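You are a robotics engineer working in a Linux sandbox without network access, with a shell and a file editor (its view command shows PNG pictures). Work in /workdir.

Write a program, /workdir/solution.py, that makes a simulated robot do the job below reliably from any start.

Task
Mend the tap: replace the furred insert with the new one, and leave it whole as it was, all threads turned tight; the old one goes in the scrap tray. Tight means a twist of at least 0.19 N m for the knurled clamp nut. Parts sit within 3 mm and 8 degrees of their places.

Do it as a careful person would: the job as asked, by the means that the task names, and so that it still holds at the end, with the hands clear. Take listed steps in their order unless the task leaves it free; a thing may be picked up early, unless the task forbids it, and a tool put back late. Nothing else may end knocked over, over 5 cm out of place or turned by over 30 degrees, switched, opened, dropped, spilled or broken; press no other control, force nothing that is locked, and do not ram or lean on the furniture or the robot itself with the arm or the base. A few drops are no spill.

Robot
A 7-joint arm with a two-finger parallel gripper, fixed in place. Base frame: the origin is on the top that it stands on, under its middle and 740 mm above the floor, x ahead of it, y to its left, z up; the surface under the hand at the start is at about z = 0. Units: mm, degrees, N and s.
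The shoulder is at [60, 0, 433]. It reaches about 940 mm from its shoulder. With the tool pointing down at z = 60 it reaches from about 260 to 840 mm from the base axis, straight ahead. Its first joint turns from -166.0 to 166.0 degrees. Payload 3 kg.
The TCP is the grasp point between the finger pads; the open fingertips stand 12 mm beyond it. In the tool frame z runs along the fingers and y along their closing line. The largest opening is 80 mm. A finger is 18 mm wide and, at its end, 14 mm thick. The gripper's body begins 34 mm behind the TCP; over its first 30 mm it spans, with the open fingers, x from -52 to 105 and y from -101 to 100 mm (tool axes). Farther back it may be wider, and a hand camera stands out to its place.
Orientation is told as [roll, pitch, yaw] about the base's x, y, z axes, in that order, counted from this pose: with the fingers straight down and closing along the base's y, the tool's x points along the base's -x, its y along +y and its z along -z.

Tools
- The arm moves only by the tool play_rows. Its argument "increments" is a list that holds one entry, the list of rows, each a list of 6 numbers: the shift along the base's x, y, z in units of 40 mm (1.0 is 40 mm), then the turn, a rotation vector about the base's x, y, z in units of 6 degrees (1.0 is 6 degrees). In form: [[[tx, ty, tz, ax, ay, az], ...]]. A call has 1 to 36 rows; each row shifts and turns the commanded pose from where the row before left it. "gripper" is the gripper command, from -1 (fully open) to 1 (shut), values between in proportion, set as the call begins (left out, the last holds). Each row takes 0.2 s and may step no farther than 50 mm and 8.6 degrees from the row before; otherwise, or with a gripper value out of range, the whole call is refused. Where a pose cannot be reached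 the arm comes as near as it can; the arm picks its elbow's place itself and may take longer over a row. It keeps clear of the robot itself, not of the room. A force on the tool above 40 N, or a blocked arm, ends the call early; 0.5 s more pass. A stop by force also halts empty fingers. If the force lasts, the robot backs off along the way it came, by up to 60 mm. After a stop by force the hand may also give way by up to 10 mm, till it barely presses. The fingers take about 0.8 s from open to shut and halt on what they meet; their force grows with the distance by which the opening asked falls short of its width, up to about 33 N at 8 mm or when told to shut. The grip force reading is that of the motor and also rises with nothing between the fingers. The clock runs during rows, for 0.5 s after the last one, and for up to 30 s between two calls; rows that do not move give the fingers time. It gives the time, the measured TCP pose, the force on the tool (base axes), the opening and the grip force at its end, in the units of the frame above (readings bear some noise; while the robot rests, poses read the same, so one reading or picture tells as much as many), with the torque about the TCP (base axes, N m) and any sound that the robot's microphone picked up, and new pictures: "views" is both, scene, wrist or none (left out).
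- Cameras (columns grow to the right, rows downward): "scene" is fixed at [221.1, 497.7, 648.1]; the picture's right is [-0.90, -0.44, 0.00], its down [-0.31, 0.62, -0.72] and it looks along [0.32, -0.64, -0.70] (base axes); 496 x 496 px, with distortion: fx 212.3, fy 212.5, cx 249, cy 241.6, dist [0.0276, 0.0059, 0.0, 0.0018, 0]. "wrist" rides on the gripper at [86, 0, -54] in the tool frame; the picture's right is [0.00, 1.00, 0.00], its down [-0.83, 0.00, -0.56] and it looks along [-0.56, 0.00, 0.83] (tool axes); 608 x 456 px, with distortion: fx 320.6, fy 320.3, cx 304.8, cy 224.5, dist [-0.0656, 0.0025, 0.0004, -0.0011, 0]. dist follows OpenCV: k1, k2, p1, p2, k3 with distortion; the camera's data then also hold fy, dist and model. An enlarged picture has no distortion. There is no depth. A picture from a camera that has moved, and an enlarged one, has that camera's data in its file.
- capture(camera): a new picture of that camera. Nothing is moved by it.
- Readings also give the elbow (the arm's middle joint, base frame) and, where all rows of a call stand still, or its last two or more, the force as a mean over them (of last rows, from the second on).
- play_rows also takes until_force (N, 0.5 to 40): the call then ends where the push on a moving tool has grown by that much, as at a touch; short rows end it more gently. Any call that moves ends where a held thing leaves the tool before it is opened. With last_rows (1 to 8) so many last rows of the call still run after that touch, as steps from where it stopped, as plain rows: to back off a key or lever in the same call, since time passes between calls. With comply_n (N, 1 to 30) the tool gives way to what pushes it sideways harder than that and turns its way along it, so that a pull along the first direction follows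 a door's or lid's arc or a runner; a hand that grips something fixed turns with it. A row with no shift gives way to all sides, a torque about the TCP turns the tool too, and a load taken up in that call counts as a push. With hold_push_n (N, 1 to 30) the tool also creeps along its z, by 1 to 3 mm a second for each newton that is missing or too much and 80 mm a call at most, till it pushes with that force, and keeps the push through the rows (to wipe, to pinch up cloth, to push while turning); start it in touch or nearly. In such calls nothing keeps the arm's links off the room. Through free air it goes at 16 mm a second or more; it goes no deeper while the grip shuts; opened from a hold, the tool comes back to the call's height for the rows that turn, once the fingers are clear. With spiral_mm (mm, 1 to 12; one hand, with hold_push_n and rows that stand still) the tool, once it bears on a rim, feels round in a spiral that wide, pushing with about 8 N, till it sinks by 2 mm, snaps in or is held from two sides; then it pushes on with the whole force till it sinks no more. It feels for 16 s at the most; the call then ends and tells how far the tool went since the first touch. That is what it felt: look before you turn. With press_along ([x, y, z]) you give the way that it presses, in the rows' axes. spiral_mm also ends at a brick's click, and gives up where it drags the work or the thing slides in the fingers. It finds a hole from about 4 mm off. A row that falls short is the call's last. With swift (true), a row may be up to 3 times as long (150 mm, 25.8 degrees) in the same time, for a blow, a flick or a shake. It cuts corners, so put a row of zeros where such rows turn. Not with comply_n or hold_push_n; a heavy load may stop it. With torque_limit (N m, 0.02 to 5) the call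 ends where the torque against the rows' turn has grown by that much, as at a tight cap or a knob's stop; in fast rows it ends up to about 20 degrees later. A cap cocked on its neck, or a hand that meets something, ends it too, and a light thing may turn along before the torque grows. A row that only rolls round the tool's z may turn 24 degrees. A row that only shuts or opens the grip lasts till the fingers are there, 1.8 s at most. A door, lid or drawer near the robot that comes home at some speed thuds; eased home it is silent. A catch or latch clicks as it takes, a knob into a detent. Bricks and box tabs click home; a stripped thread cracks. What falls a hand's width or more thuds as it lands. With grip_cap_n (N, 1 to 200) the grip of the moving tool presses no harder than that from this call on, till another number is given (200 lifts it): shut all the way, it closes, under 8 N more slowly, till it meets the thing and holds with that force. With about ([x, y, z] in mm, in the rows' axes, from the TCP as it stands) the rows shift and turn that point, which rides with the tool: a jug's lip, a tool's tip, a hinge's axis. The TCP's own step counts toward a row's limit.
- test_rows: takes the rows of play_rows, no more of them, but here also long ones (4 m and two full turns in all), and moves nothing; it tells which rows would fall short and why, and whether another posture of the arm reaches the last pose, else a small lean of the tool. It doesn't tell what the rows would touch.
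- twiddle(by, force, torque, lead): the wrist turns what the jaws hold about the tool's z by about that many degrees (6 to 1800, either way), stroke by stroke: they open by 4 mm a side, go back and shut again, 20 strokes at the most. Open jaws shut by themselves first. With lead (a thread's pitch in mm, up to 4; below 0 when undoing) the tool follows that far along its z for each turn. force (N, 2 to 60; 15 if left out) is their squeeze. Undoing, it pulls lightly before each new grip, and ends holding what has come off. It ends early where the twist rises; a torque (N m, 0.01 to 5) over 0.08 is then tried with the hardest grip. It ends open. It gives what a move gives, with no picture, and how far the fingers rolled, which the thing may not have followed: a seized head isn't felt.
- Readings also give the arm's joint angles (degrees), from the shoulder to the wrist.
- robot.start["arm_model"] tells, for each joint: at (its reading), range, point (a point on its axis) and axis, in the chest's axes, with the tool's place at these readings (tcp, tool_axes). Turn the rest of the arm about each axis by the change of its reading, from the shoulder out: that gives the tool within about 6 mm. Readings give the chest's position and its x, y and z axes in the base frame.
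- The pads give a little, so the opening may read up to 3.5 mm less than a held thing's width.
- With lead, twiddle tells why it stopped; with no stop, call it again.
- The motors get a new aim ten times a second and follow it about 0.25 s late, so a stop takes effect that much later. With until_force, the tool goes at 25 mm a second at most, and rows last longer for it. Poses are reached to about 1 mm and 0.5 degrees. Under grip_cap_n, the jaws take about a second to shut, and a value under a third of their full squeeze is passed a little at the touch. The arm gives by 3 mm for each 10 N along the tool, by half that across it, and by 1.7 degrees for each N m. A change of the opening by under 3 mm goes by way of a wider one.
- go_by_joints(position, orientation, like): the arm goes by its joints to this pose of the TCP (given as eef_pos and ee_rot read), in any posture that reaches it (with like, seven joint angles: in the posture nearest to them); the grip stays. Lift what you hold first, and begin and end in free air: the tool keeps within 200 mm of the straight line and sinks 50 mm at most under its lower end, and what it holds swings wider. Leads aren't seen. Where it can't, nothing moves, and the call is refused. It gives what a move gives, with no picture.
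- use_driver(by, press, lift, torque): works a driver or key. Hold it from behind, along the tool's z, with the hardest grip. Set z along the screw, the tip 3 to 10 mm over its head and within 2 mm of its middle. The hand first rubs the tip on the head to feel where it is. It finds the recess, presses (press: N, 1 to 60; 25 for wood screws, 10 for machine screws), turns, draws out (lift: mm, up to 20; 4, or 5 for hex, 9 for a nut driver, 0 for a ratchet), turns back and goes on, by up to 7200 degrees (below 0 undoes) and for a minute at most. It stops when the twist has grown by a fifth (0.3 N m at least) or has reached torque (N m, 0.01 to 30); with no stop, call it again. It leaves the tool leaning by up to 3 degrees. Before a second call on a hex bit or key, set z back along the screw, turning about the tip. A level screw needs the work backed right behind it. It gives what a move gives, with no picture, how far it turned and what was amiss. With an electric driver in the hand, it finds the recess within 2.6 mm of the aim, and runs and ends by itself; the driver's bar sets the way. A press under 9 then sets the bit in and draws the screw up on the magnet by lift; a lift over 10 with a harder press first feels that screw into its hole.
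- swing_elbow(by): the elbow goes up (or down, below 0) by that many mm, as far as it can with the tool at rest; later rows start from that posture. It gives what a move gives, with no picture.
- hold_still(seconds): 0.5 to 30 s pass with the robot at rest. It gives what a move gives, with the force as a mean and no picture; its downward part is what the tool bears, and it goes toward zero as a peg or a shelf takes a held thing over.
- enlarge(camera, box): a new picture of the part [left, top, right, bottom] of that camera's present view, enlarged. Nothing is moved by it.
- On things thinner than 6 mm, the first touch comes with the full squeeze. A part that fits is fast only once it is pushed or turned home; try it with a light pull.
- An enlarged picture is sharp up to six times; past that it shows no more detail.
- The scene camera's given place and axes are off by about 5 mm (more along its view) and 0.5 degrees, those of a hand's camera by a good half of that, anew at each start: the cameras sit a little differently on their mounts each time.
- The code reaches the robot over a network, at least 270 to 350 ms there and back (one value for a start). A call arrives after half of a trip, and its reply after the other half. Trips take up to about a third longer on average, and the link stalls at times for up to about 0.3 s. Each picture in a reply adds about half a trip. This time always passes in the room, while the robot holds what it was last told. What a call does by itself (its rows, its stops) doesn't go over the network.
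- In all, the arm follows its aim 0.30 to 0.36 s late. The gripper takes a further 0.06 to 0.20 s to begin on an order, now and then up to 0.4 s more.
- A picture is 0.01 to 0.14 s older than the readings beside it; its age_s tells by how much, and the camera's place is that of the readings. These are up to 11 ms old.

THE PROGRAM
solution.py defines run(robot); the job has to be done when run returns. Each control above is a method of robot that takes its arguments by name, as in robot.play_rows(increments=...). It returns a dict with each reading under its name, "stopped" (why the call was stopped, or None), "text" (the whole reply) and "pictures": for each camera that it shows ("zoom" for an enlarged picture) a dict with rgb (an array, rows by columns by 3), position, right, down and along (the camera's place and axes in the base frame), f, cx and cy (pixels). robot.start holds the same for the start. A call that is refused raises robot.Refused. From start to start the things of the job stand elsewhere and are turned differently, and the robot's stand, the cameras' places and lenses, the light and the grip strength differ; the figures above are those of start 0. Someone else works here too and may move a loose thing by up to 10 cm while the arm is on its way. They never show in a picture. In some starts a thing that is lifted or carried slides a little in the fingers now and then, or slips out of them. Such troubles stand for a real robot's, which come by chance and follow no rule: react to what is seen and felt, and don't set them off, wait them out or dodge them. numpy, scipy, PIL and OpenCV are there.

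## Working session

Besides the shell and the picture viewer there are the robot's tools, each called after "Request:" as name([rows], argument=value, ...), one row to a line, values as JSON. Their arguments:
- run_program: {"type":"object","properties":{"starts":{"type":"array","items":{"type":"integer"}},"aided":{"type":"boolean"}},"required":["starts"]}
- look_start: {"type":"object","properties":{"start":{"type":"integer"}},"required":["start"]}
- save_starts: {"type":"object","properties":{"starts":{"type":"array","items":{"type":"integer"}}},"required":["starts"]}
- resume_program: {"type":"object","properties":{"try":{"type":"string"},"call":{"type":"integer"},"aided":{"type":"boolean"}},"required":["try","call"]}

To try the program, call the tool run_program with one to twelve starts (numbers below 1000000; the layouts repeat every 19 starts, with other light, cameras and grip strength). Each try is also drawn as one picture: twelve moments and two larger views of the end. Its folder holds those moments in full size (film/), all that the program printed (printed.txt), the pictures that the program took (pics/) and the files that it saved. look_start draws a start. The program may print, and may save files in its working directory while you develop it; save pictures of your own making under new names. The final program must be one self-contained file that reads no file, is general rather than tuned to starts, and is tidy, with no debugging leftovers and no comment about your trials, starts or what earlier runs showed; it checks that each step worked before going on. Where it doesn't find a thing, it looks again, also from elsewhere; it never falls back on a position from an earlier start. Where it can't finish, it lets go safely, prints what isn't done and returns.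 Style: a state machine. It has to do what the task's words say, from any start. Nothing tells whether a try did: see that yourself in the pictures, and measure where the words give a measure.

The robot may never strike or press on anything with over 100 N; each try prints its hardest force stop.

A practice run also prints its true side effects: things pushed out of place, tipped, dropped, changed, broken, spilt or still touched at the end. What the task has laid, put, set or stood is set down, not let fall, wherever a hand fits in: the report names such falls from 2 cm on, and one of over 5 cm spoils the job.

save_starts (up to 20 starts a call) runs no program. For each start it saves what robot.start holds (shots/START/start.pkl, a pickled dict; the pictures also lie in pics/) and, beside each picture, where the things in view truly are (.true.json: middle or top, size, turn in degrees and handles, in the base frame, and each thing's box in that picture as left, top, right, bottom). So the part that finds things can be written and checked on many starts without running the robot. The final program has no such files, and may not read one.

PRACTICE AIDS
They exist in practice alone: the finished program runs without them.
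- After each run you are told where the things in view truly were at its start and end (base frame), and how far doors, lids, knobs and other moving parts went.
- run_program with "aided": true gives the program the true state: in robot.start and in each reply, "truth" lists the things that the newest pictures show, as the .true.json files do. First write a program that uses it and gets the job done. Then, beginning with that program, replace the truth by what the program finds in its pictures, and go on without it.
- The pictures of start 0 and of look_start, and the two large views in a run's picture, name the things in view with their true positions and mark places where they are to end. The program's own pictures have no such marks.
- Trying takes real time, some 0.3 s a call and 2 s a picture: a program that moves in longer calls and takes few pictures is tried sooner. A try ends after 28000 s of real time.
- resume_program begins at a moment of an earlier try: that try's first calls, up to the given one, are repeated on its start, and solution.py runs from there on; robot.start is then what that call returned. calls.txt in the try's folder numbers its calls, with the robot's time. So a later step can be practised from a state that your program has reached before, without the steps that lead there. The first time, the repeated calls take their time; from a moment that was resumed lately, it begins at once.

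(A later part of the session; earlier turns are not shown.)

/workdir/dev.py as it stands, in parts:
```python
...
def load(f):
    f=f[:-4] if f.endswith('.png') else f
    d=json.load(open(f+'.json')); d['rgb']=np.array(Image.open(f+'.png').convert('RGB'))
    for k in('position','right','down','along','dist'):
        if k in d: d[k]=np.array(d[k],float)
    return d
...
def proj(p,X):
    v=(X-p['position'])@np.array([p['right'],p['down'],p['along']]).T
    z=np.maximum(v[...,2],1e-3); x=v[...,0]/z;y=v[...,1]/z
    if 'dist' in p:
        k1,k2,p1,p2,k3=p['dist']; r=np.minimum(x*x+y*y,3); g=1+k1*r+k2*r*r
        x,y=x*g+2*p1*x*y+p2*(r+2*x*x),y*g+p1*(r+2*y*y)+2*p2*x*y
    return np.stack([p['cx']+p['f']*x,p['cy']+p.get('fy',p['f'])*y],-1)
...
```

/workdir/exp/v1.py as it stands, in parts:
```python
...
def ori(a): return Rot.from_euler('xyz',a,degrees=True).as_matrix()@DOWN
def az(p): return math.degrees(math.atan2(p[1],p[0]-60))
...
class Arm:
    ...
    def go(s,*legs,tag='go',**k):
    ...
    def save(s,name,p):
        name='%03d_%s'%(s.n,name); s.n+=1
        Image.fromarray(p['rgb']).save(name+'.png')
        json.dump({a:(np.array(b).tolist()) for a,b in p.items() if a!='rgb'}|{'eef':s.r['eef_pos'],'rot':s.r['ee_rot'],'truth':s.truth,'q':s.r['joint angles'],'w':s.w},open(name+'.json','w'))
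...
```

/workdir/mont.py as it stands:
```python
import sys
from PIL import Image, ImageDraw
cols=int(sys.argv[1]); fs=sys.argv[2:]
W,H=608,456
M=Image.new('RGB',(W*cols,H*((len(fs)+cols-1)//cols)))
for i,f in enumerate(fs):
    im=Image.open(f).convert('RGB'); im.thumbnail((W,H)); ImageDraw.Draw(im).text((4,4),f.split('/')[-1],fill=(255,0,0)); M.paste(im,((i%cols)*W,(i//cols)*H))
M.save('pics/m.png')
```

```bash
cd /workdir && cat runs/019_start29/log.txt | cut -c1-200 | sed -n 1,330p | grep -v "  fix" | grep -v grip | cut -c1-170 | tail -120
```

```text
20 go t 29.3 p [634.3, 171.5, 260.2] r [-0.2, 0.2, 16.7] F [0.2, 0.2, 0.1] M [0.03, 0.01, 0.0] w 80.1 j7 -13.2  []
22 go t 32.3 p [634.6, 170.7, 260.0] r [0.2, -0.1, 106.7] F [0.3, -0.5, 0.6] M [0.03, 0.0, -0.04] w 80.1 j7 -96.9  []
24 go t 35.2 p [634.5, 172.0, 259.8] r [0.2, 0.0, -163.3] F [0.1, -0.1, 0.2] M [0.0, -0.01, -0.04] w 80.1 j7 -181.0  []
26 to lever t 38.8 p [634.0, 170.7, 244.1] r [-0.1, 0.0, 44.9] F [-0.7, 0.1, -0.7] M [0.0, 0.0, 0.0] w 80.1 j7 -40.2  []
29 down t 42.7 p [634.4, 171.0, 178.9] r [0.0, 0.0, 45.0] F [0.4, -0.3, 0.3] M [0.02, 0.01, 0.03] w 64.9 j7 -43.1  []
37 lift t 53.6 p [634.9, 171.7, 223.6] r [0.0, 0.0, 45.1] F [0.1, -0.2, -1.4] M [0.02, -0.01, -0.01] w 37.8 j7 -41.6  []
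     T lever_lifted tap lever [609. 145. 219.] rel [-25.9 -26.7  -4.6] yaw -135.0 tilt 3 [204.0, 235.0]
40 up t 56.4 p [635.3, 171.4, 223.7] r [0.0, -0.1, 45.0] F [-0.6, -0.2, -2.0] M [0.01, -0.01, 0.01] w 37.8 j7 -41.6  ['mean force: [-0.02, 0.21, -1.42]']
41 carry t 59.5 p [626.4, 362.4, 29.2] r [0.0, -7.1, 45.0] F [-0.9, -1.1, -1.7] M [0.02, -0.05, 0.01] w 37.8 j7 -32.1  []
44 set t 63.3 p [628.0, 361.7, 20.4] r [0.0, -6.9, 45.1] F [0.1, -0.4, -1.0] M [0.01, -0.03, -0.03] w 37.8 j7 -32.0 STOP ["stopped in row 7: the force on the tool changed
46 off t 66.5 p [628.1, 360.5, 79.0] r [-0.1, -0.2, 45.1] F [-0.3, -0.2, 0.0] M [-0.02, -0.02, 0.01] w 61.7 j7 -26.6  []
49 go t 72.9 p [636.4, 172.7, 238.9] r [0.0, 0.1, -73.5] F [-0.1, 0.4, -0.1] M [0.01, 0.02, 0.0] w 61.7 j7 66.7  []
52 go t 76.4 p [636.5, 171.7, 240.2] r [-0.1, 0.1, 16.8] F [0.9, 0.6, -0.1] M [-0.02, 0.0, -0.01] w 61.7 j7 -14.4  []
55 go t 80.1 p [635.1, 171.5, 239.6] r [-0.3, -0.1, 106.4] F [-0.8, -0.2, -0.2] M [0.02, -0.01, 0.01] w 61.7 j7 -97.6  []
58 go t 83.7 p [635.3, 171.9, 240.4] r [0.3, -0.2, -163.4] F [-0.3, -0.8, -0.2] M [0.02, 0.0, -0.01] w 61.7 j7 -180.6  []
61 to ring t 88.3 p [635.2, 171.0, 233.5] r [0.1, -0.1, 44.7] F [0.1, -0.3, -0.1] M [0.0, -0.01, 0.0] w 79.7 j7 -40.9  []
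64 down t 92.3 p [635.8, 171.9, 169.1] r [0.1, -0.1, 44.8] F [0.2, 0.6, -0.1] M [-0.02, 0.0, 0.01] w 59.8 j7 -43.7  []
70 lift t 100.0 p [635.6, 170.8, 213.0] r [0.1, -0.1, 44.8] F [1.3, -0.3, 0.2] M [0.0, 0.02, -0.02] w 32.0 j7 -42.4  []
73 up t 103.1 p [635.6, 170.7, 212.9] r [0.1, -0.1, 44.8] F [0.0, -0.9, 0.0] M [-0.03, -0.01, 0.01] w 32.0 j7 -42.4  ['mean force: [-0.08, -0.04, -0.3]']
74 carry t 106.3 p [410.9, 213.1, 26.2] r [-0.1, 0.0, 45.0] F [0.9, 0.3, 0.7] M [0.04, 0.02, -0.01] w 32.0 j7 -43.6  []
77 set t 110.6 p [409.5, 213.9, 12.9] r [0.0, 0.0, 45.0] F [-0.2, 0.4, 1.0] M [0.03, 0.01, 0.0] w 32.0 j7 -43.6 STOP ["stopped in row 9: the force on the tool changed by 
79 off t 114.1 p [408.2, 212.2, 77.0] r [0.0, -0.1, 45.0] F [-0.2, 0.5, -0.1] M [-0.01, -0.02, 0.03] w 56.3 j7 -40.7  []
82 to shroud t 118.9 p [635.2, 170.2, 216.8] r [0.0, 0.0, 45.0] F [0.6, 0.0, -0.1] M [-0.01, 0.02, 0.0] w 79.9 j7 -43.5  []
85 down t 122.7 p [634.3, 170.1, 150.9] r [-0.1, 0.0, 45.0] F [-0.1, -1.5, 0.1] M [0.01, 0.0, 0.0] w 79.9 j7 -46.3  []
93 lift t 133.4 p [634.8, 171.5, 195.8] r [-0.1, 0.0, 44.9] F [-0.7, -0.3, -0.5] M [-0.01, 0.0, -0.01] w 54.9 j7 -44.5  []
96 up t 137.0 p [635.0, 171.1, 257.2] r [0.0, 0.0, 45.0] F [-0.6, -0.4, -1.9] M [0.0, -0.02, 0.01] w 54.9 j7 -40.9  []
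97 carry t 140.3 p [372.2, 123.4, 76.8] r [0.1, 0.0, 44.9] F [-0.4, 0.0, -0.1] M [-0.01, -0.03, 0.02] w 54.9 j7 -64.6  []
     T shroud_over tap shroud [373. 124.  48.] rel [  0.8   0.6 -28.8] yaw -135.0 tilt 0 [14.0, 81.0]
100 set t 144.8 p [373.2, 121.8, 62.3] r [0.1, -0.1, 45.0] F [1.0, 0.2, 0.1] M [0.01, -0.04, 0.0] w 54.9 j7 -65.1 STOP ["stopped in row 9: the force on the tool changed b
102 off t 148.2 p [373.4, 120.3, 127.8] r [0.1, -0.1, 45.0] F [-0.2, -0.1, -0.4] M [0.01, 0.01, 0.01] w 79.4 j7 -56.4  []
105 go t 154.2 p [633.6, 170.9, 215.1] r [0.0, 0.0, -53.5] F [-0.6, -0.2, 0.1] M [0.02, -0.01, -0.02] w 79.4 j7 50.2  []
108 go t 158.1 p [634.7, 170.3, 150.0] r [0.1, -0.1, -53.4] F [-0.2, -0.3, 0.5] M [-0.01, -0.03, 0.01] w 62.2 j7 46.2  []
111 undo t 164.8 p [634.9, 171.0, 152.9] r [0.0, -0.1, -173.1] F [-2.8, -3.3, 0.8] M [0.04, -0.04, -0.07] w 47.0 j7 -161.3  []
113 back t 170.0 p [634.7, 170.7, 151.8] r [0.2, 0.0, -53.7] F [0.0, -0.7, -0.3] M [0.0, 0.0, -0.04] w 62.0 j7 47.0  []
115 undo t 175.7 p [635.0, 171.0, 152.5] r [0.2, -0.1, -173.2] F [-1.5, -2.8, 0.8] M [-0.16, 0.06, -0.05] w 47.5 j7 -161.1  []
117 back t 180.4 p [635.7, 171.2, 151.6] r [0.0, 0.2, -53.8] F [-0.4, 0.3, 0.8] M [0.04, 0.0, 0.03] w 62.3 j7 47.2  []
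119 undo t 185.9 p [634.6, 170.9, 152.5] r [-0.1, 0.2, -173.6] F [-1.0, -1.5, 0.1] M [0.02, 0.04, -0.07] w 47.2 j7 -160.3  []
121 back t 190.9 p [635.5, 172.1, 151.4] r [0.0, 0.2, -53.5] F [-0.4, 0.1, 1.0] M [0.01, 0.01, -0.01] w 62.5 j7 46.3  []
126 undo t 200.1 p [634.4, 170.7, 152.5] r [0.0, 0.0, -173.3] F [-2.9, 0.4, 0.6] M [0.02, -0.04, -0.04] w 47.0 j7 -160.7  []
128 back t 204.8 p [635.0, 171.6, 151.6] r [-0.2, 0.0, -53.9] F [0.2, 0.6, -0.8] M [0.0, 0.03, -0.03] w 62.2 j7 47.4  []
130 undo t 210.3 p [634.7, 171.4, 152.5] r [0.0, 0.2, -173.2] F [-0.1, 1.5, 0.9] M [0.04, -0.01, 0.01] w 47.8 j7 -160.8  []
133 lift t 214.5 p [634.1, 170.9, 190.3] r [0.0, 0.1, -173.3] F [1.2, -0.2, -2.0] M [0.04, -0.01, -0.01] w 47.8 j7 -161.6  []
136 up t 218.1 p [634.6, 171.1, 252.2] r [0.0, 0.1, -173.3] F [-1.4, -0.7, -2.1] M [-0.01, -0.02, 0.0] w 47.8 j7 -163.4  []
137 carry t 221.5 p [472.4, 419.4, 72.3] r [-0.2, 0.1, 165.8] F [0.4, -0.1, -2.3] M [-0.01, 0.01, -0.03] w 47.8 j7 -106.7  []
     T nut_over knurled clamp nut [472. 419.  42.] rel [ -0.4  -0.4 -30.3] yaw -34.0 tilt 0 [13.0, 70.0]
140 set t 225.6 p [472.5, 418.7, 58.6] r [-0.2, 0.1, 165.3] F [-0.7, 0.2, -2.5] M [-0.01, -0.03, 0.01] w 47.8 j7 -105.9 STOP ["stopped in row 9: the force on the tool cha
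142 off t 230.0 p [473.2, 419.7, 121.6] r [-0.1, 0.1, 165.3] F [0.2, -0.2, 0.0] M [0.01, 0.04, 0.0] w 71.6 j7 -107.1  []
145 to cart t 236.4 p [634.6, 172.0, 222.3] r [0.1, -0.2, 45.2] F [0.0, 0.1, 0.7] M [-0.04, 0.0, 0.0] w 79.7 j7 -31.6  []
148 down t 240.3 p [635.0, 171.9, 156.5] r [0.1, -0.2, 45.2] F [-0.7, 0.3, 0.0] M [-0.01, 0.01, 0.0] w 51.7 j7 -32.3  []
156 lift t 251.2 p [635.9, 170.2, 200.5] r [0.1, -0.2, 45.2] F [0.1, 0.0, -0.3] M [-0.03, 0.0, -0.03] w 23.6 j7 -31.9  []
159 up t 254.1 p [635.9, 170.2, 200.5] r [0.1, -0.2, 45.2] F [-0.8, -0.5, -0.1] M [0.0, -0.03, 0.03] w 23.6 j7 -31.9  ['mean force: [-0.22, 0.34, -0.49]']
160 carry t 257.3 p [351.9, 285.5, 62.2] r [0.0, -0.1, 45.2] F [0.0, -0.3, -1.3] M [-0.02, -0.02, 0.02] w 23.6 j7 0.1  []
163 set t 261.6 p [352.9, 284.8, 45.6] r [0.0, -0.1, 45.2] F [0.7, -0.1, 1.3] M [-0.01, -0.01, -0.01] w 23.6 j7 0.0 STOP ["stopped in row 9: the force on the tool changed
165 off t 265.2 p [352.3, 284.6, 111.4] r [0.0, -0.1, 45.2] F [0.4, -0.6, 0.0] M [-0.01, 0.0, 0.03] w 47.8 j7 0.0  []
168 to old t 270.3 p [635.1, 170.9, 177.8] r [0.0, 0.0, 44.9] F [-0.8, 0.1, -0.2] M [-0.03, 0.0, -0.05] w 79.1 j7 -32.7  []
171 down t 274.1 p [633.9, 170.6, 113.2] r [0.0, 0.0, 44.7] F [-0.7, 0.0, -0.7] M [0.01, -0.02, 0.0] w 61.6 j7 -33.3  []
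177 lift t 281.6 p [634.2, 170.3, 156.6] r [0.0, 0.0, 44.7] F [0.4, -0.3, -1.2] M [-0.01, 0.0, 0.0] w 33.6 j7 -32.6  []
180 go t 284.9 p [637.0, 170.2, 259.9] r [0.0, 0.0, 44.8] F [0.1, 0.0, -1.0] M [0.01, -0.01, 0.0] w 33.6 j7 -31.0  []
182 up t 286.9 p [637.2, 170.0, 260.0] r [0.0, 0.0, 44.7] F [0.2, -0.6, -0.4] M [0.02, 0.03, 0.04] w 33.6 j7 -31.0  ['mean force: [-0.19, 0.11, -0.4]']
183 carry t 291.1 p [437.6, -68.1, 45.0] r [-0.2, 0.1, -45.0] F [-1.2, -0.6, 0.3] M [0.04, 0.02, 0.01] w 33.6 j7 9.0  []
     T old_over furred insert [438. -68.  35.] rel [  0.4   0.1 -10. ] yaw 135.0 tilt 0 [21.0, 49.0]
186 set t 295.5 p [437.4, -69.3, 28.1] r [-0.1, 0.0, -44.9] F [0.8, -0.3, 0.1] M [-0.01, -0.04, 0.0] w 33.6 j7 8.6 STOP ["stopped in row 9: the force on the tool changed 
188 off t 298.8 p [435.4, -68.1, 93.1] r [-0.1, 0.0, -44.9] F [0.2, -0.2, -0.2] M [-0.02, -0.01, 0.0] w 57.7 j7 10.6  []
191 go t 304.8 p [634.7, 169.4, 168.6] r [0.1, -0.1, 44.9] F [-0.9, 0.0, 0.0] M [-0.01, 0.02, -0.02] w 57.7 j7 -33.1  []
194 to new t 310.8 p [512.8, 261.5, 88.2] r [0.0, 0.1, 131.7] F [-0.1, -0.2, 0.6] M [0.0, 0.0, 0.06] w 79.8 j7 -94.3  []
197 down t 314.5 p [512.1, 260.9, 23.3] r [0.0, 0.1, 131.7] F [0.4, -0.2, -0.1] M [-0.01, -0.05, -0.01] w 61.8 j7 -94.4  []
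203 lift t 322.1 p [511.6, 262.0, 65.2] r [0.0, 0.1, 131.7] F [-0.3, -0.2, -0.3] M [0.01, 0.0, 0.01] w 33.5 j7 -94.3  []
206 up t 325.0 p [513.6, 260.6, 138.1] r [0.0, 0.1, 131.7] F [-0.2, 1.1, -0.2] M [0.0, 0.02, -0.02] w 33.5 j7 -95.5  []
207 carry t 329.1 p [635.4, 171.0, 126.9] r [-0.2, 0.1, 44.7] F [0.3, 0.3, 0.4] M [-0.02, -0.01, 0.03] w 33.5 j7 -37.6  []
210 insert t 332.9 p [635.8, 170.8, 112.4] r [0.0, 0.1, 44.7] F [-0.5, 1.1, 0.4] M [0.05, 0.03, -0.01] w 33.5 j7 -38.0 STOP ["stopped in row 6: the force on the tool chan
214 go t 337.9 p [635.5, 170.4, 177.8] r [0.0, 0.0, 44.7] F [-0.6, -1.0, -0.1] M [0.0, -0.02, 0.0] w 57.7 j7 -36.2  []
217 to cart t 343.1 p [350.5, 286.4, 111.1] r [0.2, 0.0, 45.0] F [0.4, 0.1, -0.1] M [0.02, -0.01, 0.01] w 79.8 j7 -7.1  []
220 down t 347.2 p [352.0, 284.8, 46.7] r [0.2, -0.1, 45.0] F [0.4, -0.1, 0.6] M [0.0, 0.03, 0.0] w 51.8 j7 -8.0  []
228 lift t 357.1 p [352.2, 285.1, 87.3] r [0.2, -0.1, 45.0] F [0.5, 0.6, -0.4] M [0.01, 0.01, -0.04] w 23.4 j7 -7.6  []
231 up t 360.2 p [353.2, 284.7, 177.1] r [0.2, -0.1, 45.1] F [-0.3, 0.8, -1.1] M [-0.01, -0.01, 0.05] w 23.4 j7 -4.2  []
232 carry t 363.5 p [635.4, 171.1, 166.4] r [0.2, -0.1, 45.0] F [0.0, 0.2, -0.2] M [0.0, 0.01, 0.0] w 23.4 j7 -35.2  []
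235 insert t 367.4 p [635.1, 171.2, 156.5] r [0.2, -0.1, 45.0] F [1.0, 0.9, 0.6] M [0.02, 0.0, 0.03] w 23.4 j7 -35.3 STOP ["stopped in row 5: the force on the tool change
239 go t 372.3 p [635.3, 172.3, 222.3] r [0.2, -0.1, 45.0] F [-0.5, -0.4, 0.1] M [0.01, 0.05, -0.02] w 47.4 j7 -33.5  []
242 to nut t 378.6 p [473.7, 418.5, 121.1] r [0.1, 0.0, 165.2] F [0.9, -0.1, -0.6] M [-0.02, 0.01, -0.01] w 79.7 j7 -110.0  []
245 down t 382.8 p [473.2, 419.4, 55.6] r [0.1, 0.0, 165.2] F [0.1, 0.3, 0.1] M [-0.01, -0.01, 0.0] w 75.8 j7 -108.1  []
250 lift t 389.5 p [472.4, 419.5, 96.1] r [0.0, 0.0, 165.2] F [-0.5, -0.1, -2.2] M [0.01, -0.02, 0.0] w 47.7 j7 -108.5  []
     T nut_lifted knurled clamp nut [472. 420.  69.] rel [ -0.4   0.5 -27.1] yaw -35.0 tilt 0 [41.0, 97.0]
253 up t 393.1 p [471.9, 420.8, 251.7] r [0.0, 0.0, 165.2] F [-0.4, 0.6, -1.5] M [0.0, -0.01, 0.01] w 47.7 j7 -113.4  []
254 carry t 396.3 p [634.4, 172.4, 242.4] r [-0.1, 0.1, -173.3] F [0.2, -0.5, -1.4] M [0.03, 0.01, 0.01] w 47.7 j7 -164.4  []
     T nut_over knurled clamp nut [634. 173. 215.] rel [ -0.4   0.6 -27.4] yaw -13.0 tilt 0 [187.0, 243.0]
260 insert t 409.2 p [635.2, 171.0, 149.9] r [-0.2, 0.3, -173.3] F [1.3, 0.2, -1.4] M [0.06, -0.1, -0.01] w 47.7 j7 -162.9 STOP ["stopped in row 32: the force on the tool
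263 tighten t 414.1 p [634.9, 171.0, 148.8] r [-0.1, 0.1, -53.7] F [4.0, 1.1, -4.2] M [-0.06, 0.06, 0.05] w 47.7 j7 45.4  []
265 back t 419.3 p [634.0, 170.1, 151.8] r [0.2, 0.0, -173.0] F [-0.3, -0.2, -0.2] M [-0.03, -0.01, 0.0] w 61.4 j7 -162.4  []
268 tighten t 425.8 p [634.8, 171.4, 151.1] r [0.2, 0.3, -53.7] F [-3.0, 1.3, 0.7] M [0.02, 0.01, 0.06] w 46.7 j7 45.5  []
270 back t 430.5 p [635.7, 170.8, 152.7] r [0.1, -0.2, -173.2] F [0.9, 0.5, -0.5] M [0.04, 0.03, -0.02] w 61.8 j7 -162.1  []
273 tighten t 437.3 p [634.8, 171.3, 150.0] r [0.0, 0.1, -53.5] F [0.3, 0.3, -0.4] M [-0.02, 0.01, 0.02] w 47.5 j7 45.1  []
275 back t 441.9 p [634.7, 171.2, 151.2] r [0.0, -0.1, -173.1] F [-0.2, -0.4, -0.1] M [-0.01, 0.01, 0.01] w 62.4 j7 -161.9  []
277 tighten t 447.5 p [634.9, 171.1, 150.1] r [-0.1, 0.1, -53.5] F [0.9, 0.7, 0.1] M [-0.03, -0.01, 0.03] w 47.6 j7 45.1  []
279 back t 452.1 p [634.8, 171.5, 150.7] r [0.1, -0.2, -173.3] F [-0.7, 0.8, -0.2] M [0.0, 0.01, 0.01] w 61.4 j7 -161.9  []
281 tighten t 457.9 p [635.3, 171.4, 150.4] r [0.1, -0.1, 75.2] F [-0.5, 0.2, -0.6] M [0.01, 0.01, -0.29] w 47.4 j7 -66.8 STOP ['stopped in row 13: the torque grew by the
283 go t 461.3 p [635.2, 171.2, 215.3] r [0.1, -0.1, 76.1] F [-0.3, -0.1, 0.3] M [-0.02, 0.02, 0.01] w 71.6 j7 -65.6  []
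286 to shroud t 466.0 p [371.4, 121.1, 126.0] r [0.3, 0.2, 46.0] F [-0.2, 0.7, 0.3] M [0.01, 0.0, -0.01] w 80.1 j7 -39.8  []
289 down t 470.1 p [372.3, 122.3, 63.2] r [0.3, 0.1, 46.0] F [-0.1, 0.3, 0.4] M [-0.01, 0.05, -0.01] w 80.1 j7 -40.8  []
296 lift t 479.1 p [374.2, 121.3, 104.0] r [0.3, 0.2, 46.0] F [0.4, -0.3, -1.5] M [-0.04, -0.01, 0.03] w 55.0 j7 -40.5  []
299 up t 482.7 p [374.9, 123.3, 259.4] r [0.3, 0.2, 46.0] F [-0.1, 0.3, -0.6] M [0.01, -0.01, 0.0] w 55.0 j7 -15.0  []
300 carry t 485.8 p [636.0, 170.9, 249.1] r [0.3, 0.2, 46.0] F [-0.7, 1.0, -0.4] M [0.02, -0.04, -0.04] w 55.0 j7 -39.0  []
306 insert t 499.1 p [636.1, 170.9, 151.0] r [0.3, 0.1, 46.0] F [-0.8, 0.6, 0.6] M [-0.01, -0.02, -0.03] w 55.0 j7 -43.4 STOP ["stopped in row 34: the force on the tool c
310 go t 504.3 p [635.5, 172.1, 216.8] r [0.2, 0.1, 46.0] F [-0.2, -0.5, 0.2] M [0.02, 0.01, -0.04] w 78.9 j7 -40.3  []
313 to ring t 509.2 p [408.6, 214.6, 80.4] r [0.1, -0.1, 44.8] F [-0.6, 0.1, 0.0] M [-0.02, 0.0, -0.02] w 78.9 j7 -34.7  []
316 down t 513.4 p [407.4, 214.4, 13.4] r [0.2, -0.1, 44.8] F [-0.2, 0.6, -0.4] M [0.05, -0.03, 0.0] w 59.9 j7 -36.0  []
324 lift t 522.9 p [410.4, 214.6, 53.5] r [0.1, -0.1, 44.8] F [-0.2, -0.6, 0.1] M [-0.03, -0.01, 0.03] w 32.0 j7 -35.0  []
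     T ring_lifted heat stop ring [411. 215.  45.] rel [ 0.6  0.4 -8.5] yaw -135.0 tilt 0 [41.0, 49.0]
327 up t 526.4 p [411.3, 211.6, 209.8] r [0.1, 0.0, 44.8] F [0.5, 1.0, -0.3] M [-0.01, -0.02, 0.03] w 32.0 j7 -17.3  []
328 carry t 529.4 p [635.7, 170.8, 198.2] r [0.1, -0.1, 44.8] F [0.1, 1.1, 0.1] M [0.0, 0.01, 0.02] w 32.0 j7 -40.6  []
334 insert t 538.4 p [635.9, 170.2, 168.4] r [0.1, -0.1, 44.8] F [-0.5, 0.7, 0.0] M [0.03, 0.0, -0.01] w 32.0 j7 -42.5 STOP ["stopped in row 12: the force on the tool cha
338 go t 543.6 p [634.5, 170.5, 233.8] r [0.1, -0.1, 44.8] F [-0.2, 0.9, 0.4] M [-0.02, -0.04, 0.0] w 55.9 j7 -39.3  []
341 to lever t 549.0 p [628.9, 362.7, 83.7] r [0.1, 0.1, 45.1] F [-0.9, -1.2, 0.2] M [0.0, -0.01, 0.03] w 80.1 j7 -24.8  []
344 down t 553.1 p [628.5, 361.6, 16.7] r [0.2, -6.9, 43.8] F [-0.9, -0.6, -0.8] M [0.02, 0.0, 0.03] w 65.0 j7 -28.2  []
352 lift t 562.6 p [629.0, 363.7, 56.6] r [0.1, -6.9, 43.9] F [0.1, -0.5, -1.5] M [0.03, -0.05, 0.01] w 37.6 j7 -27.4  []
     T lever_lifted tap lever [602. 337.  50.] rel [-27.  -26.7  -6.6] yaw -136.0 tilt 7 [31.0, 70.0]
355 up t 565.9 p [627.4, 362.5, 208.9] r [0.2, 0.0, 44.0] F [0.2, 0.5, -0.7] M [0.02, -0.05, 0.02] w 37.6 j7 -21.4  []
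356 carry t 568.7 p [635.5, 170.8, 200.8] r [0.2, 0.1, 44.8] F [0.5, 1.1, -2.1] M [0.04, 0.0, 0.01] w 37.6 j7 -40.7  []
362 insert t 577.0 p [636.1, 172.1, 178.6] r [0.2, 0.1, 44.8] F [0.0, 0.2, 0.1] M [0.0, -0.02, 0.0] w 37.6 j7 -41.3 STOP ["stopped in row 9: the force on the tool changed
368 go t 584.8 p [635.1, 170.9, 243.6] r [0.2, -0.1, 44.8] F [-0.1, 0.3, 0.1] M [0.03, 0.0, 0.0] w 61.8 j7 -38.4  []
371 go t 587.9 p [635.2, 171.4, 330.7] r [0.1, -0.1, 44.8] F [0.0, 0.4, 0.7] M [-0.02, 0.0, -0.03] w 61.8 j7 -34.5  []
```

```bash
cd /workdir && ls runs/019_start29/*.png | xargs -n1 basename | tr '\n' ' '; python mont.py 3 runs/019_start29/*_rz?.png runs/019_start29/*ring_parkedz.png runs/019_start29/*ring_overz.png runs/019_start29/*ring_donez.png runs/019_start29/*lever_donez.png
```

```text
000_s0.png 001_s1.png 002_s2.png 003_s3.png 004_t0.png 005_t1.png 006_t2.png 007_t3.png 008_u0.png 009_u1.png 010_u2.png 011_u3.png 012_lever_pre.png 013_lever_prez.png 014_lever_at.png 015_lever_held.png 016_lever_heldz.png 017_lever_lifted.png 018_lever_liftedz.png 019_lever_over.png 020_lever_overz.png 021_lever_parked.png 022_lever_parkedz.png 023_r0.png 024_rz0.png 025_r1.png 026_rz1.png 027_r2.png 028_rz2.png 029_r3.png 030_rz3.png 031_ring_pre.png 032_ring_prez.png 033_ring_at.png 034_ring_held.png 035_ring_heldz.png 036_ring_lifted.png 037_ring_liftedz.png 038_ring_over.png 039_ring_overz.png 040_ring_parked.png 041_ring_parkedz.png 042_shroud_pre.png 043_shroud_prez.png 044_shroud_at.png 045_shroud_held.png 046_shroud_heldz.png 047_shroud_lifted.png 048_shroud_liftedz.png 049_shroud_over.png 050_shroud_overz.png 051_shroud_parked.png 052_shroud_parkedz.png 053_nut_tap.png 054_nut_tapz.png 055_nut_held.png 056_nut_heldz.png 057_nut_lifted.png 058_nut_liftedz.png 059_nut_over.png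 060_nut_overz.png 061_nut_parked.png 062_nut_parkedz.png 063_cart_pre.png 064_cart_prez.png 065_cart_at.png 066_cart_held.png 067_cart_heldz.png 068_cart_lifted.png 069_cart_liftedz.png 070_cart_over.png 071_cart_overz.png 072_cart_parked.png 073_cart_parkedz.png 074_old_pre.png 075_old_prez.png 076_old_at.png 077_old_held.png 078_old_heldz.png 079_old_lifted.png 080_old_liftedz.png 081_traylook.png 082_old_over.png 083_old_overz.png 084_old_parked.png 085_old_parkedz.png 086_seat.png 087_seatz.png 088_new_pre.png 089_new_prez.png 090_new_at.png 091_new_held.png 092_new_heldz.png 093_new_lifted.png 094_new_liftedz.png 095_new_over.png 096_new_overz.png 097_new_in.png 098_new_inz.png 099_new_done.png 100_new_donez.png 101_cart_pre.png 102_cart_prez.png 103_cart_at.png 104_cart_held.png 105_cart_heldz.png 106_cart_lifted.png 107_cart_liftedz.png 108_cart_over.png 109_cart_overz.png 110_cart_in.png 111_cart_inz.png 112_cart_done.png 113_cart_donez.png 114_nut_pre.png 115_nut_prez.png 116_nut_at.png 117_nut_held.png 118_nut_heldz.png 119_nut_lifted.png 120_nut_liftedz.png 121_nut_over.png 122_nut_overz.png 123_nut_in.png 124_nut_inz.png 125_nut_done.png 126_nut_donez.png 127_shroud_pre.png 128_shroud_prez.png 129_shroud_at.png 130_shroud_held.png 131_shroud_heldz.png 132_shroud_lifted.png 133_shroud_liftedz.png 134_shroud_over.png 135_shroud_overz.png 136_shroud_in.png 137_shroud_inz.png 138_shroud_done.png 139_shroud_donez.png 140_ring_pre.png 141_ring_prez.png 142_ring_at.png 143_ring_held.png 144_ring_heldz.png 145_ring_lifted.png 146_ring_liftedz.png 147_ring_over.png 148_ring_overz.png 149_ring_in.png 150_ring_inz.png 151_ring_done.png 152_ring_donez.png 153_lever_pre.png 154_lever_prez.png 155_lever_at.png 156_lever_held.png 157_lever_heldz.png 158_lever_lifted.png 159_lever_liftedz.png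 160_lever_over.png 161_lever_overz.png 162_lever_in.png 163_lever_inz.png 164_lever_done.png 165_lever_donez.png 166_end.png 167_end.png film.png 
```

View /workdir/pics/m.png

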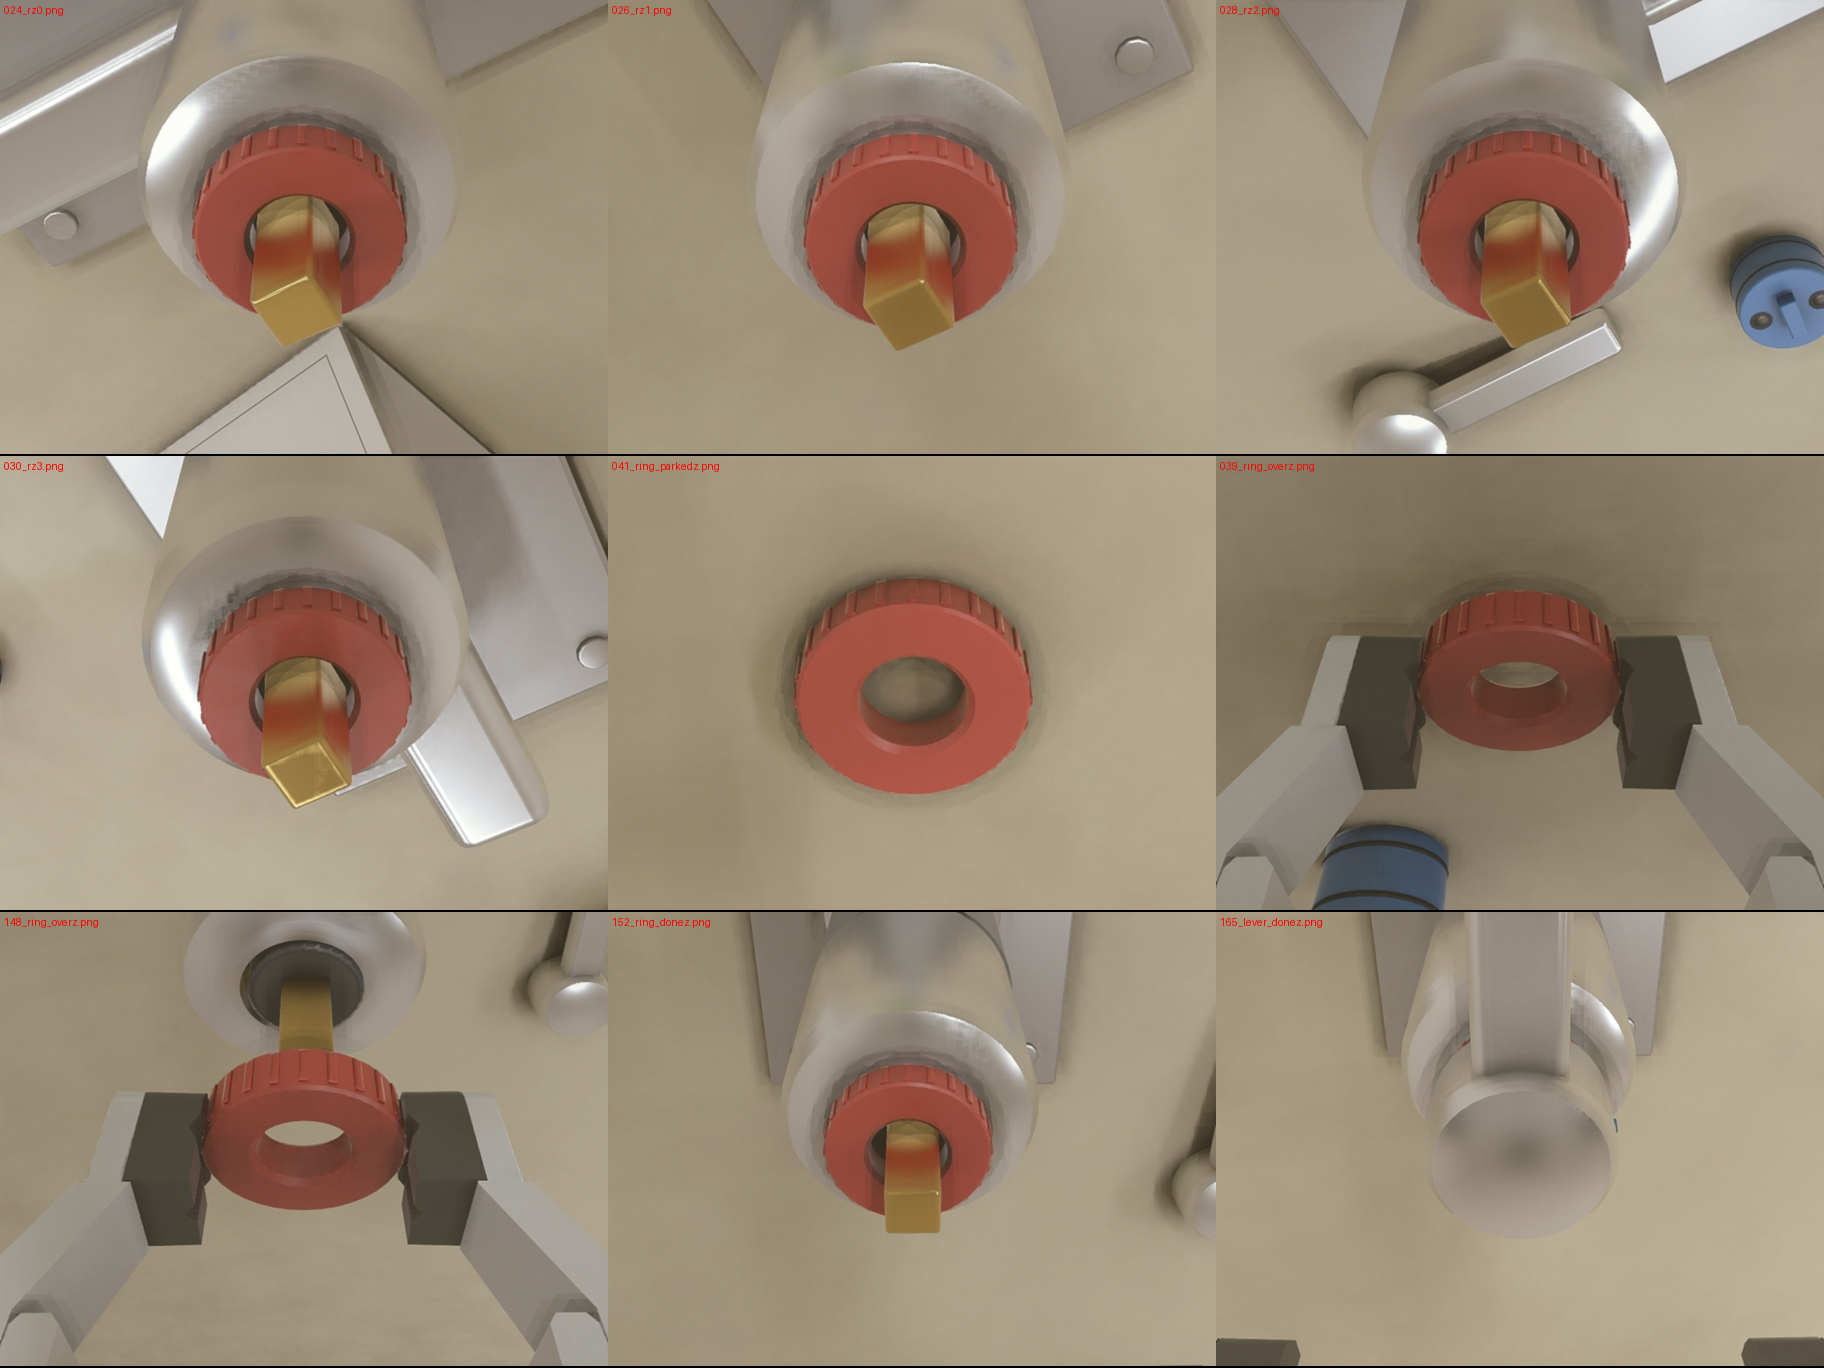

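```bash
cd /workdir && python - <<'E'
s=open('exp/v1.py').read()
head=s[:s.index('PARTS=')]
open('exp/head.py','w').write(head)
E
cat exp/head.py - > solution.py <<'E'
def run(robot):
    a=Arm(robot)
    def test(*poses):
        rows=[];p=a.aim
        for b in poses:
            b=np.array(b,float); n=max(1,math.ceil(max(np.linalg.norm(b[:3]-p[:3])/60,np.abs(b[3:]-p[3:]).sum()/30)))
            for i in range(n):
                u=p+(b-p)*i/n; v=p+(b-p)*(i+1)/n
                rows.append([*map(float,(v[:3]-u[:3])/40),*map(float,Rot.from_matrix(ori(v[3:])@ori(u[3:]).T).as_rotvec(degrees=True)/6)])
            p=b
        return robot.test_rows(increments=[rows]),len(rows)
    Z=az(a.p); u=np.array([math.cos(math.radians(Z)),math.sin(math.radians(Z))])
    at=lambda r:np.array([60,0])+r*u
    a.go(dict(xy=at(450),z=330,yaw=Z))
    r,n=test([*at(450),30,0,0,Z],[*at(100),30,0,0,Z]); print(r.keys(),r['text'])
    r,n=test([*at(450),30,0,0,Z]); print(r)
    import re
    for dy in(0,90,180):
      for z in(30,80,135,200,260,330,450):
        out=[]
        for ends in((150,),(900,)):
            rows=[[0,0,(z-330)/40,0,0,dy/12],[0,0,0,0,0,dy/12]]
            r0=330 if ends[0]<450 else 600
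            rows.append([*((r0-450)*u/40),0,0,0,0])
            st=-6 if ends[0]<450 else 8
            rows+=[[*(st*u/40),0,0,0,0]]*33
            t=robot.test_rows(increments=[[list(map(float,x)) for x in rows]])['text']
            m=re.search(r'row (\d+): ([^;]*)',t)
            out.append((r0+st*(int(m.group(1))-4),m.group(2)[:40]) if m else t[:60])
        print(round(Z),dy,z,out)
E
```

```text
(no output)
```

Request:
run_program(starts=[2,7])

```text
start 2: the program ran to its end; ended at 17 s after 45 calls; force stops 0; side effects: none; picture: runs/020_start2/film.png
truly, at the start (base frame, mm): new insert middle [335.0, 77.0, 14.0], turned -111.0 degrees; tap shroud middle [570.0, -78.0, 121.0], turned 180.0 degrees; heat stop ring middle [570.0, -78.0, 160.0], turned -180.0 degrees; tap lever middle [533.0, -78.0, 176.0], turned 180.0 degrees; scrap tray top [260.0, -108.0, 4.0], turned 180.0 degrees
truly, at the end (base frame, mm): new insert middle [335.0, 77.0, 14.0], turned -111.0 degrees; tap shroud middle [570.0, -78.0, 121.0], turned 180.0 degrees; heat stop ring middle [570.0, -78.0, 160.0], turned -180.0 degrees; tap lever middle [533.0, -78.0, 176.0], turned 180.0 degrees; scrap tray top [260.0, -108.0, 4.0], turned 180.0 degrees; scrap tray middle [260.0, -108.0, 13.0], turned 180.0 degrees
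dict_keys(['stopped', 'text', 'would fall short', 'pictures']) would fall short: row 10, 11 (row 10: the arm would meet the robot's body; short by 43.0 mm and 0.0 degrees; no clear posture reaches the last pose from here)
{'stopped': None, 'text': 'every row is in reach', 'every row is in reach': '', 'pictures': {}}
8 0 30 [(198, "the arm would meet the robot's body"), (784, 'the arm is stretched')]
8 0 80 [(210, 'joint 4, 6 at its end (1 is at the shoul'), (792, 'the arm is stretched')]
8 0 135 [(204, "the arm would meet the robot's body"), (800, 'the arm is stretched')]
8 0 200 [(258, 'joint 4 at its end (1 is at the shoulder'), (808, 'the arm is stretched')]
8 0 260 [(252, 'joint 2, 4 at its end (1 is at the shoul'), (808, 'the arm is stretched')]
8 0 330 [(228, 'joint 2, 4 at its end (1 is at the shoul'), (800, 'the arm is stretched')]
8 0 450 ['every row is in reach', (768, 'the arm is stretched')]
8 90 30 [(204, "the arm would meet the robot's body"), (784, 'the arm is stretched')]
8 90 80 [(204, "the arm would meet the robot's body"), (792, 'the arm is stretched')]
8 90 135 [(204, "the arm would meet the robot's body"), (800, 'the arm is stretched')]
8 90 200 [(258, 'joint 4 at its end (1 is at the shoulder'), (808, 'the arm is stretched')]
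8 90 260 [(252, 'joint 2, 4 at its end (1 is at the shoul'), (808, 'the arm is stretched')]
8 90 330 [(228, 'joint 2, 4 at its end (1 is at the shoul'), (800, 'the arm is stretched')]
8 90 450 ['every row is in reach', (776, 'the arm is stretched')]
8 180 30 [(144, "the arm would meet the robot's body"), (776, 'the arm is stretched')]
8 180 80 [(156, "the arm would meet the robot's body"), (792, 'the arm is stretched')]
8 180 135 [(156, "the arm would meet the robot's body"), (800, 'the arm is stretched')]
8 180 200 [(282, 'joint 4, 7 at its end (1 is at the shoul'), (808, 'the arm is stretched')]
8 180 260 [(270, "the arm would meet the robot's body"), (808, 'the arm is stretched')]
8 180 330 [(228, 'joint 2, 4 at its end (1 is at the shoul'), (800, 'the arm is stretched')]
8 180 450 ['every row is in reach', (768, 'the arm is stretched')]

start 7: the program ran to its end; ended at 15 s after 45 calls; force stops 0; side effects: none; picture: runs/020_start7/film.png
truly, at the start (base frame, mm): new insert middle [343.0, 496.0, 14.0], turned -122.0 degrees; tap shroud middle [423.0, 383.0, 121.0], turned -135.0 degrees; heat stop ring middle [423.0, 383.0, 160.0], turned -135.0 degrees; tap lever middle [397.0, 357.0, 176.0], turned -135.0 degrees; scrap tray top [225.0, 143.0, 4.0], turned -135.0 degrees; leaflet middle [454.0, -43.0, 133.0], turned -140.0 degrees
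truly, at the end (base frame, mm): new insert middle [343.0, 496.0, 14.0], turned -122.0 degrees; tap shroud middle [423.0, 383.0, 121.0], turned -135.0 degrees; heat stop ring middle [423.0, 383.0, 160.0], turned -135.0 degrees; tap lever middle [397.0, 357.0, 176.0], turned -135.0 degrees; scrap tray top [225.0, 143.0, 4.0], turned -135.0 degrees; leaflet middle [454.0, -43.0, 133.0], turned -140.0 degrees; scrap tray middle [225.0, 143.0, 13.0], turned -135.0 degrees
dict_keys(['stopped', 'text', 'would fall short', 'pictures']) would fall short: row 9, 10, 11 (row 9: joint 6 at its end (1 is at the shoulder); short by 8.0 mm and 0.0 degrees; no clear posture reaches the last pose from here)
{'stopped': None, 'text': 'every row is in reach', 'every row is in reach': '', 'pictures': {}}
23 0 30 [(210, "the arm would meet the robot's body"), (776, 'the arm is stretched')]
23 0 80 [(210, 'joint 4, 6 at its end (1 is at the shoul'), (792, 'the arm is stretched')]
23 0 135 [(204, "the arm would meet the robot's body"), (800, 'the arm is stretched')]
23 0 200 [(258, 'joint 4 at its end (1 is at the shoulder'), (808, 'the arm is stretched')]
23 0 260 [(270, "the arm would meet the robot's body"), (808, 'the arm is stretched')]
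23 0 330 [(234, "the arm would meet the robot's body"), (800, 'the arm is stretched')]
23 0 450 ['every row is in reach', (768, 'the arm is stretched')]
23 90 30 [(204, "the arm would meet the robot's body"), (776, 'the arm is stretched')]
23 90 80 [(210, "the arm would meet the robot's body"), (792, 'the arm is stretched')]
23 90 135 [(204, "the arm would meet the robot's body"), (800, 'the arm is stretched')]
23 90 200 [(258, 'joint 4 at its end (1 is at the shoulder'), (808, 'the arm is stretched')]
23 90 260 [(270, "the arm would meet the robot's body"), (808, 'the arm is stretched')]
23 90 330 [(234, "the arm would meet the robot's body"), (800, 'the arm is stretched')]
23 90 450 ['every row is in reach', (768, 'the arm is stretched')]
23 180 30 [(156, "the arm would meet the robot's body"), (776, 'the arm is stretched')]
23 180 80 [(156, "the arm would meet the robot's body"), (792, 'the arm is stretched')]
23 180 135 [(156, "the arm would meet the robot's body"), (800, 'the arm is stretched')]
23 180 200 [(282, 'joint 4, 7 at its end (1 is at the shoul'), (808, 'the arm is stretched')]
23 180 260 [(270, "the arm would meet the robot's body"), (808, 'the arm is stretched')]
23 180 330 [(228, 'joint 2, 4 at its end (1 is at the shoul'), (800, 'the arm is stretched')]
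23 180 450 ['every row is in reach', (768, 'the arm is stretched')]
```

```bash
cd /workdir && python - <<'E'
from dev import *
from scipy.spatial.transform import Rotation as Rot
ims=[]
for f in('runs/019_start29/012_lever_pre','runs/019_start29/068_cart_lifted'):
    p=load(f); R=Rot.from_euler('xyz',p['rot'],degrees=True).as_matrix()@np.diag([-1.,1,-1]); T=np.array(p['eef'])
    # plane x=9
    y=np.arange(-110,110,.25); z=np.arange(20,-50,-.25); Y,Z=np.meshgrid(y,z)
    P=np.stack([9+0*Y,Y,Z],-1)@R.T+T
    uv=proj(p,P).astype(np.float32); im=cv2.remap(p['rgb'],uv[...,0],uv[...,1],cv2.INTER_CUBIC)
    for yy in range(-100,101,10): cv2.line(im,((yy+110)*4,0),((yy+110)*4,279),(255,0,0) if yy%50==0 else (0,160,255),1)
    for zz in range(-40,20,10): cv2.line(im,(0,(20-zz)*4),(879,(20-zz)*4),(255,0,0) if zz==0 else (0,160,255),1)
    ims.append(im); print(p['w'])
s=load('runs/019_start29/167_end'); ims.append(cv2.resize(s['rgb'],(880,880),interpolation=cv2.INTER_CUBIC))
Image.fromarray(np.vstack(ims)).save('pics/m.png')
E
```

```text
80.1
23.6
```

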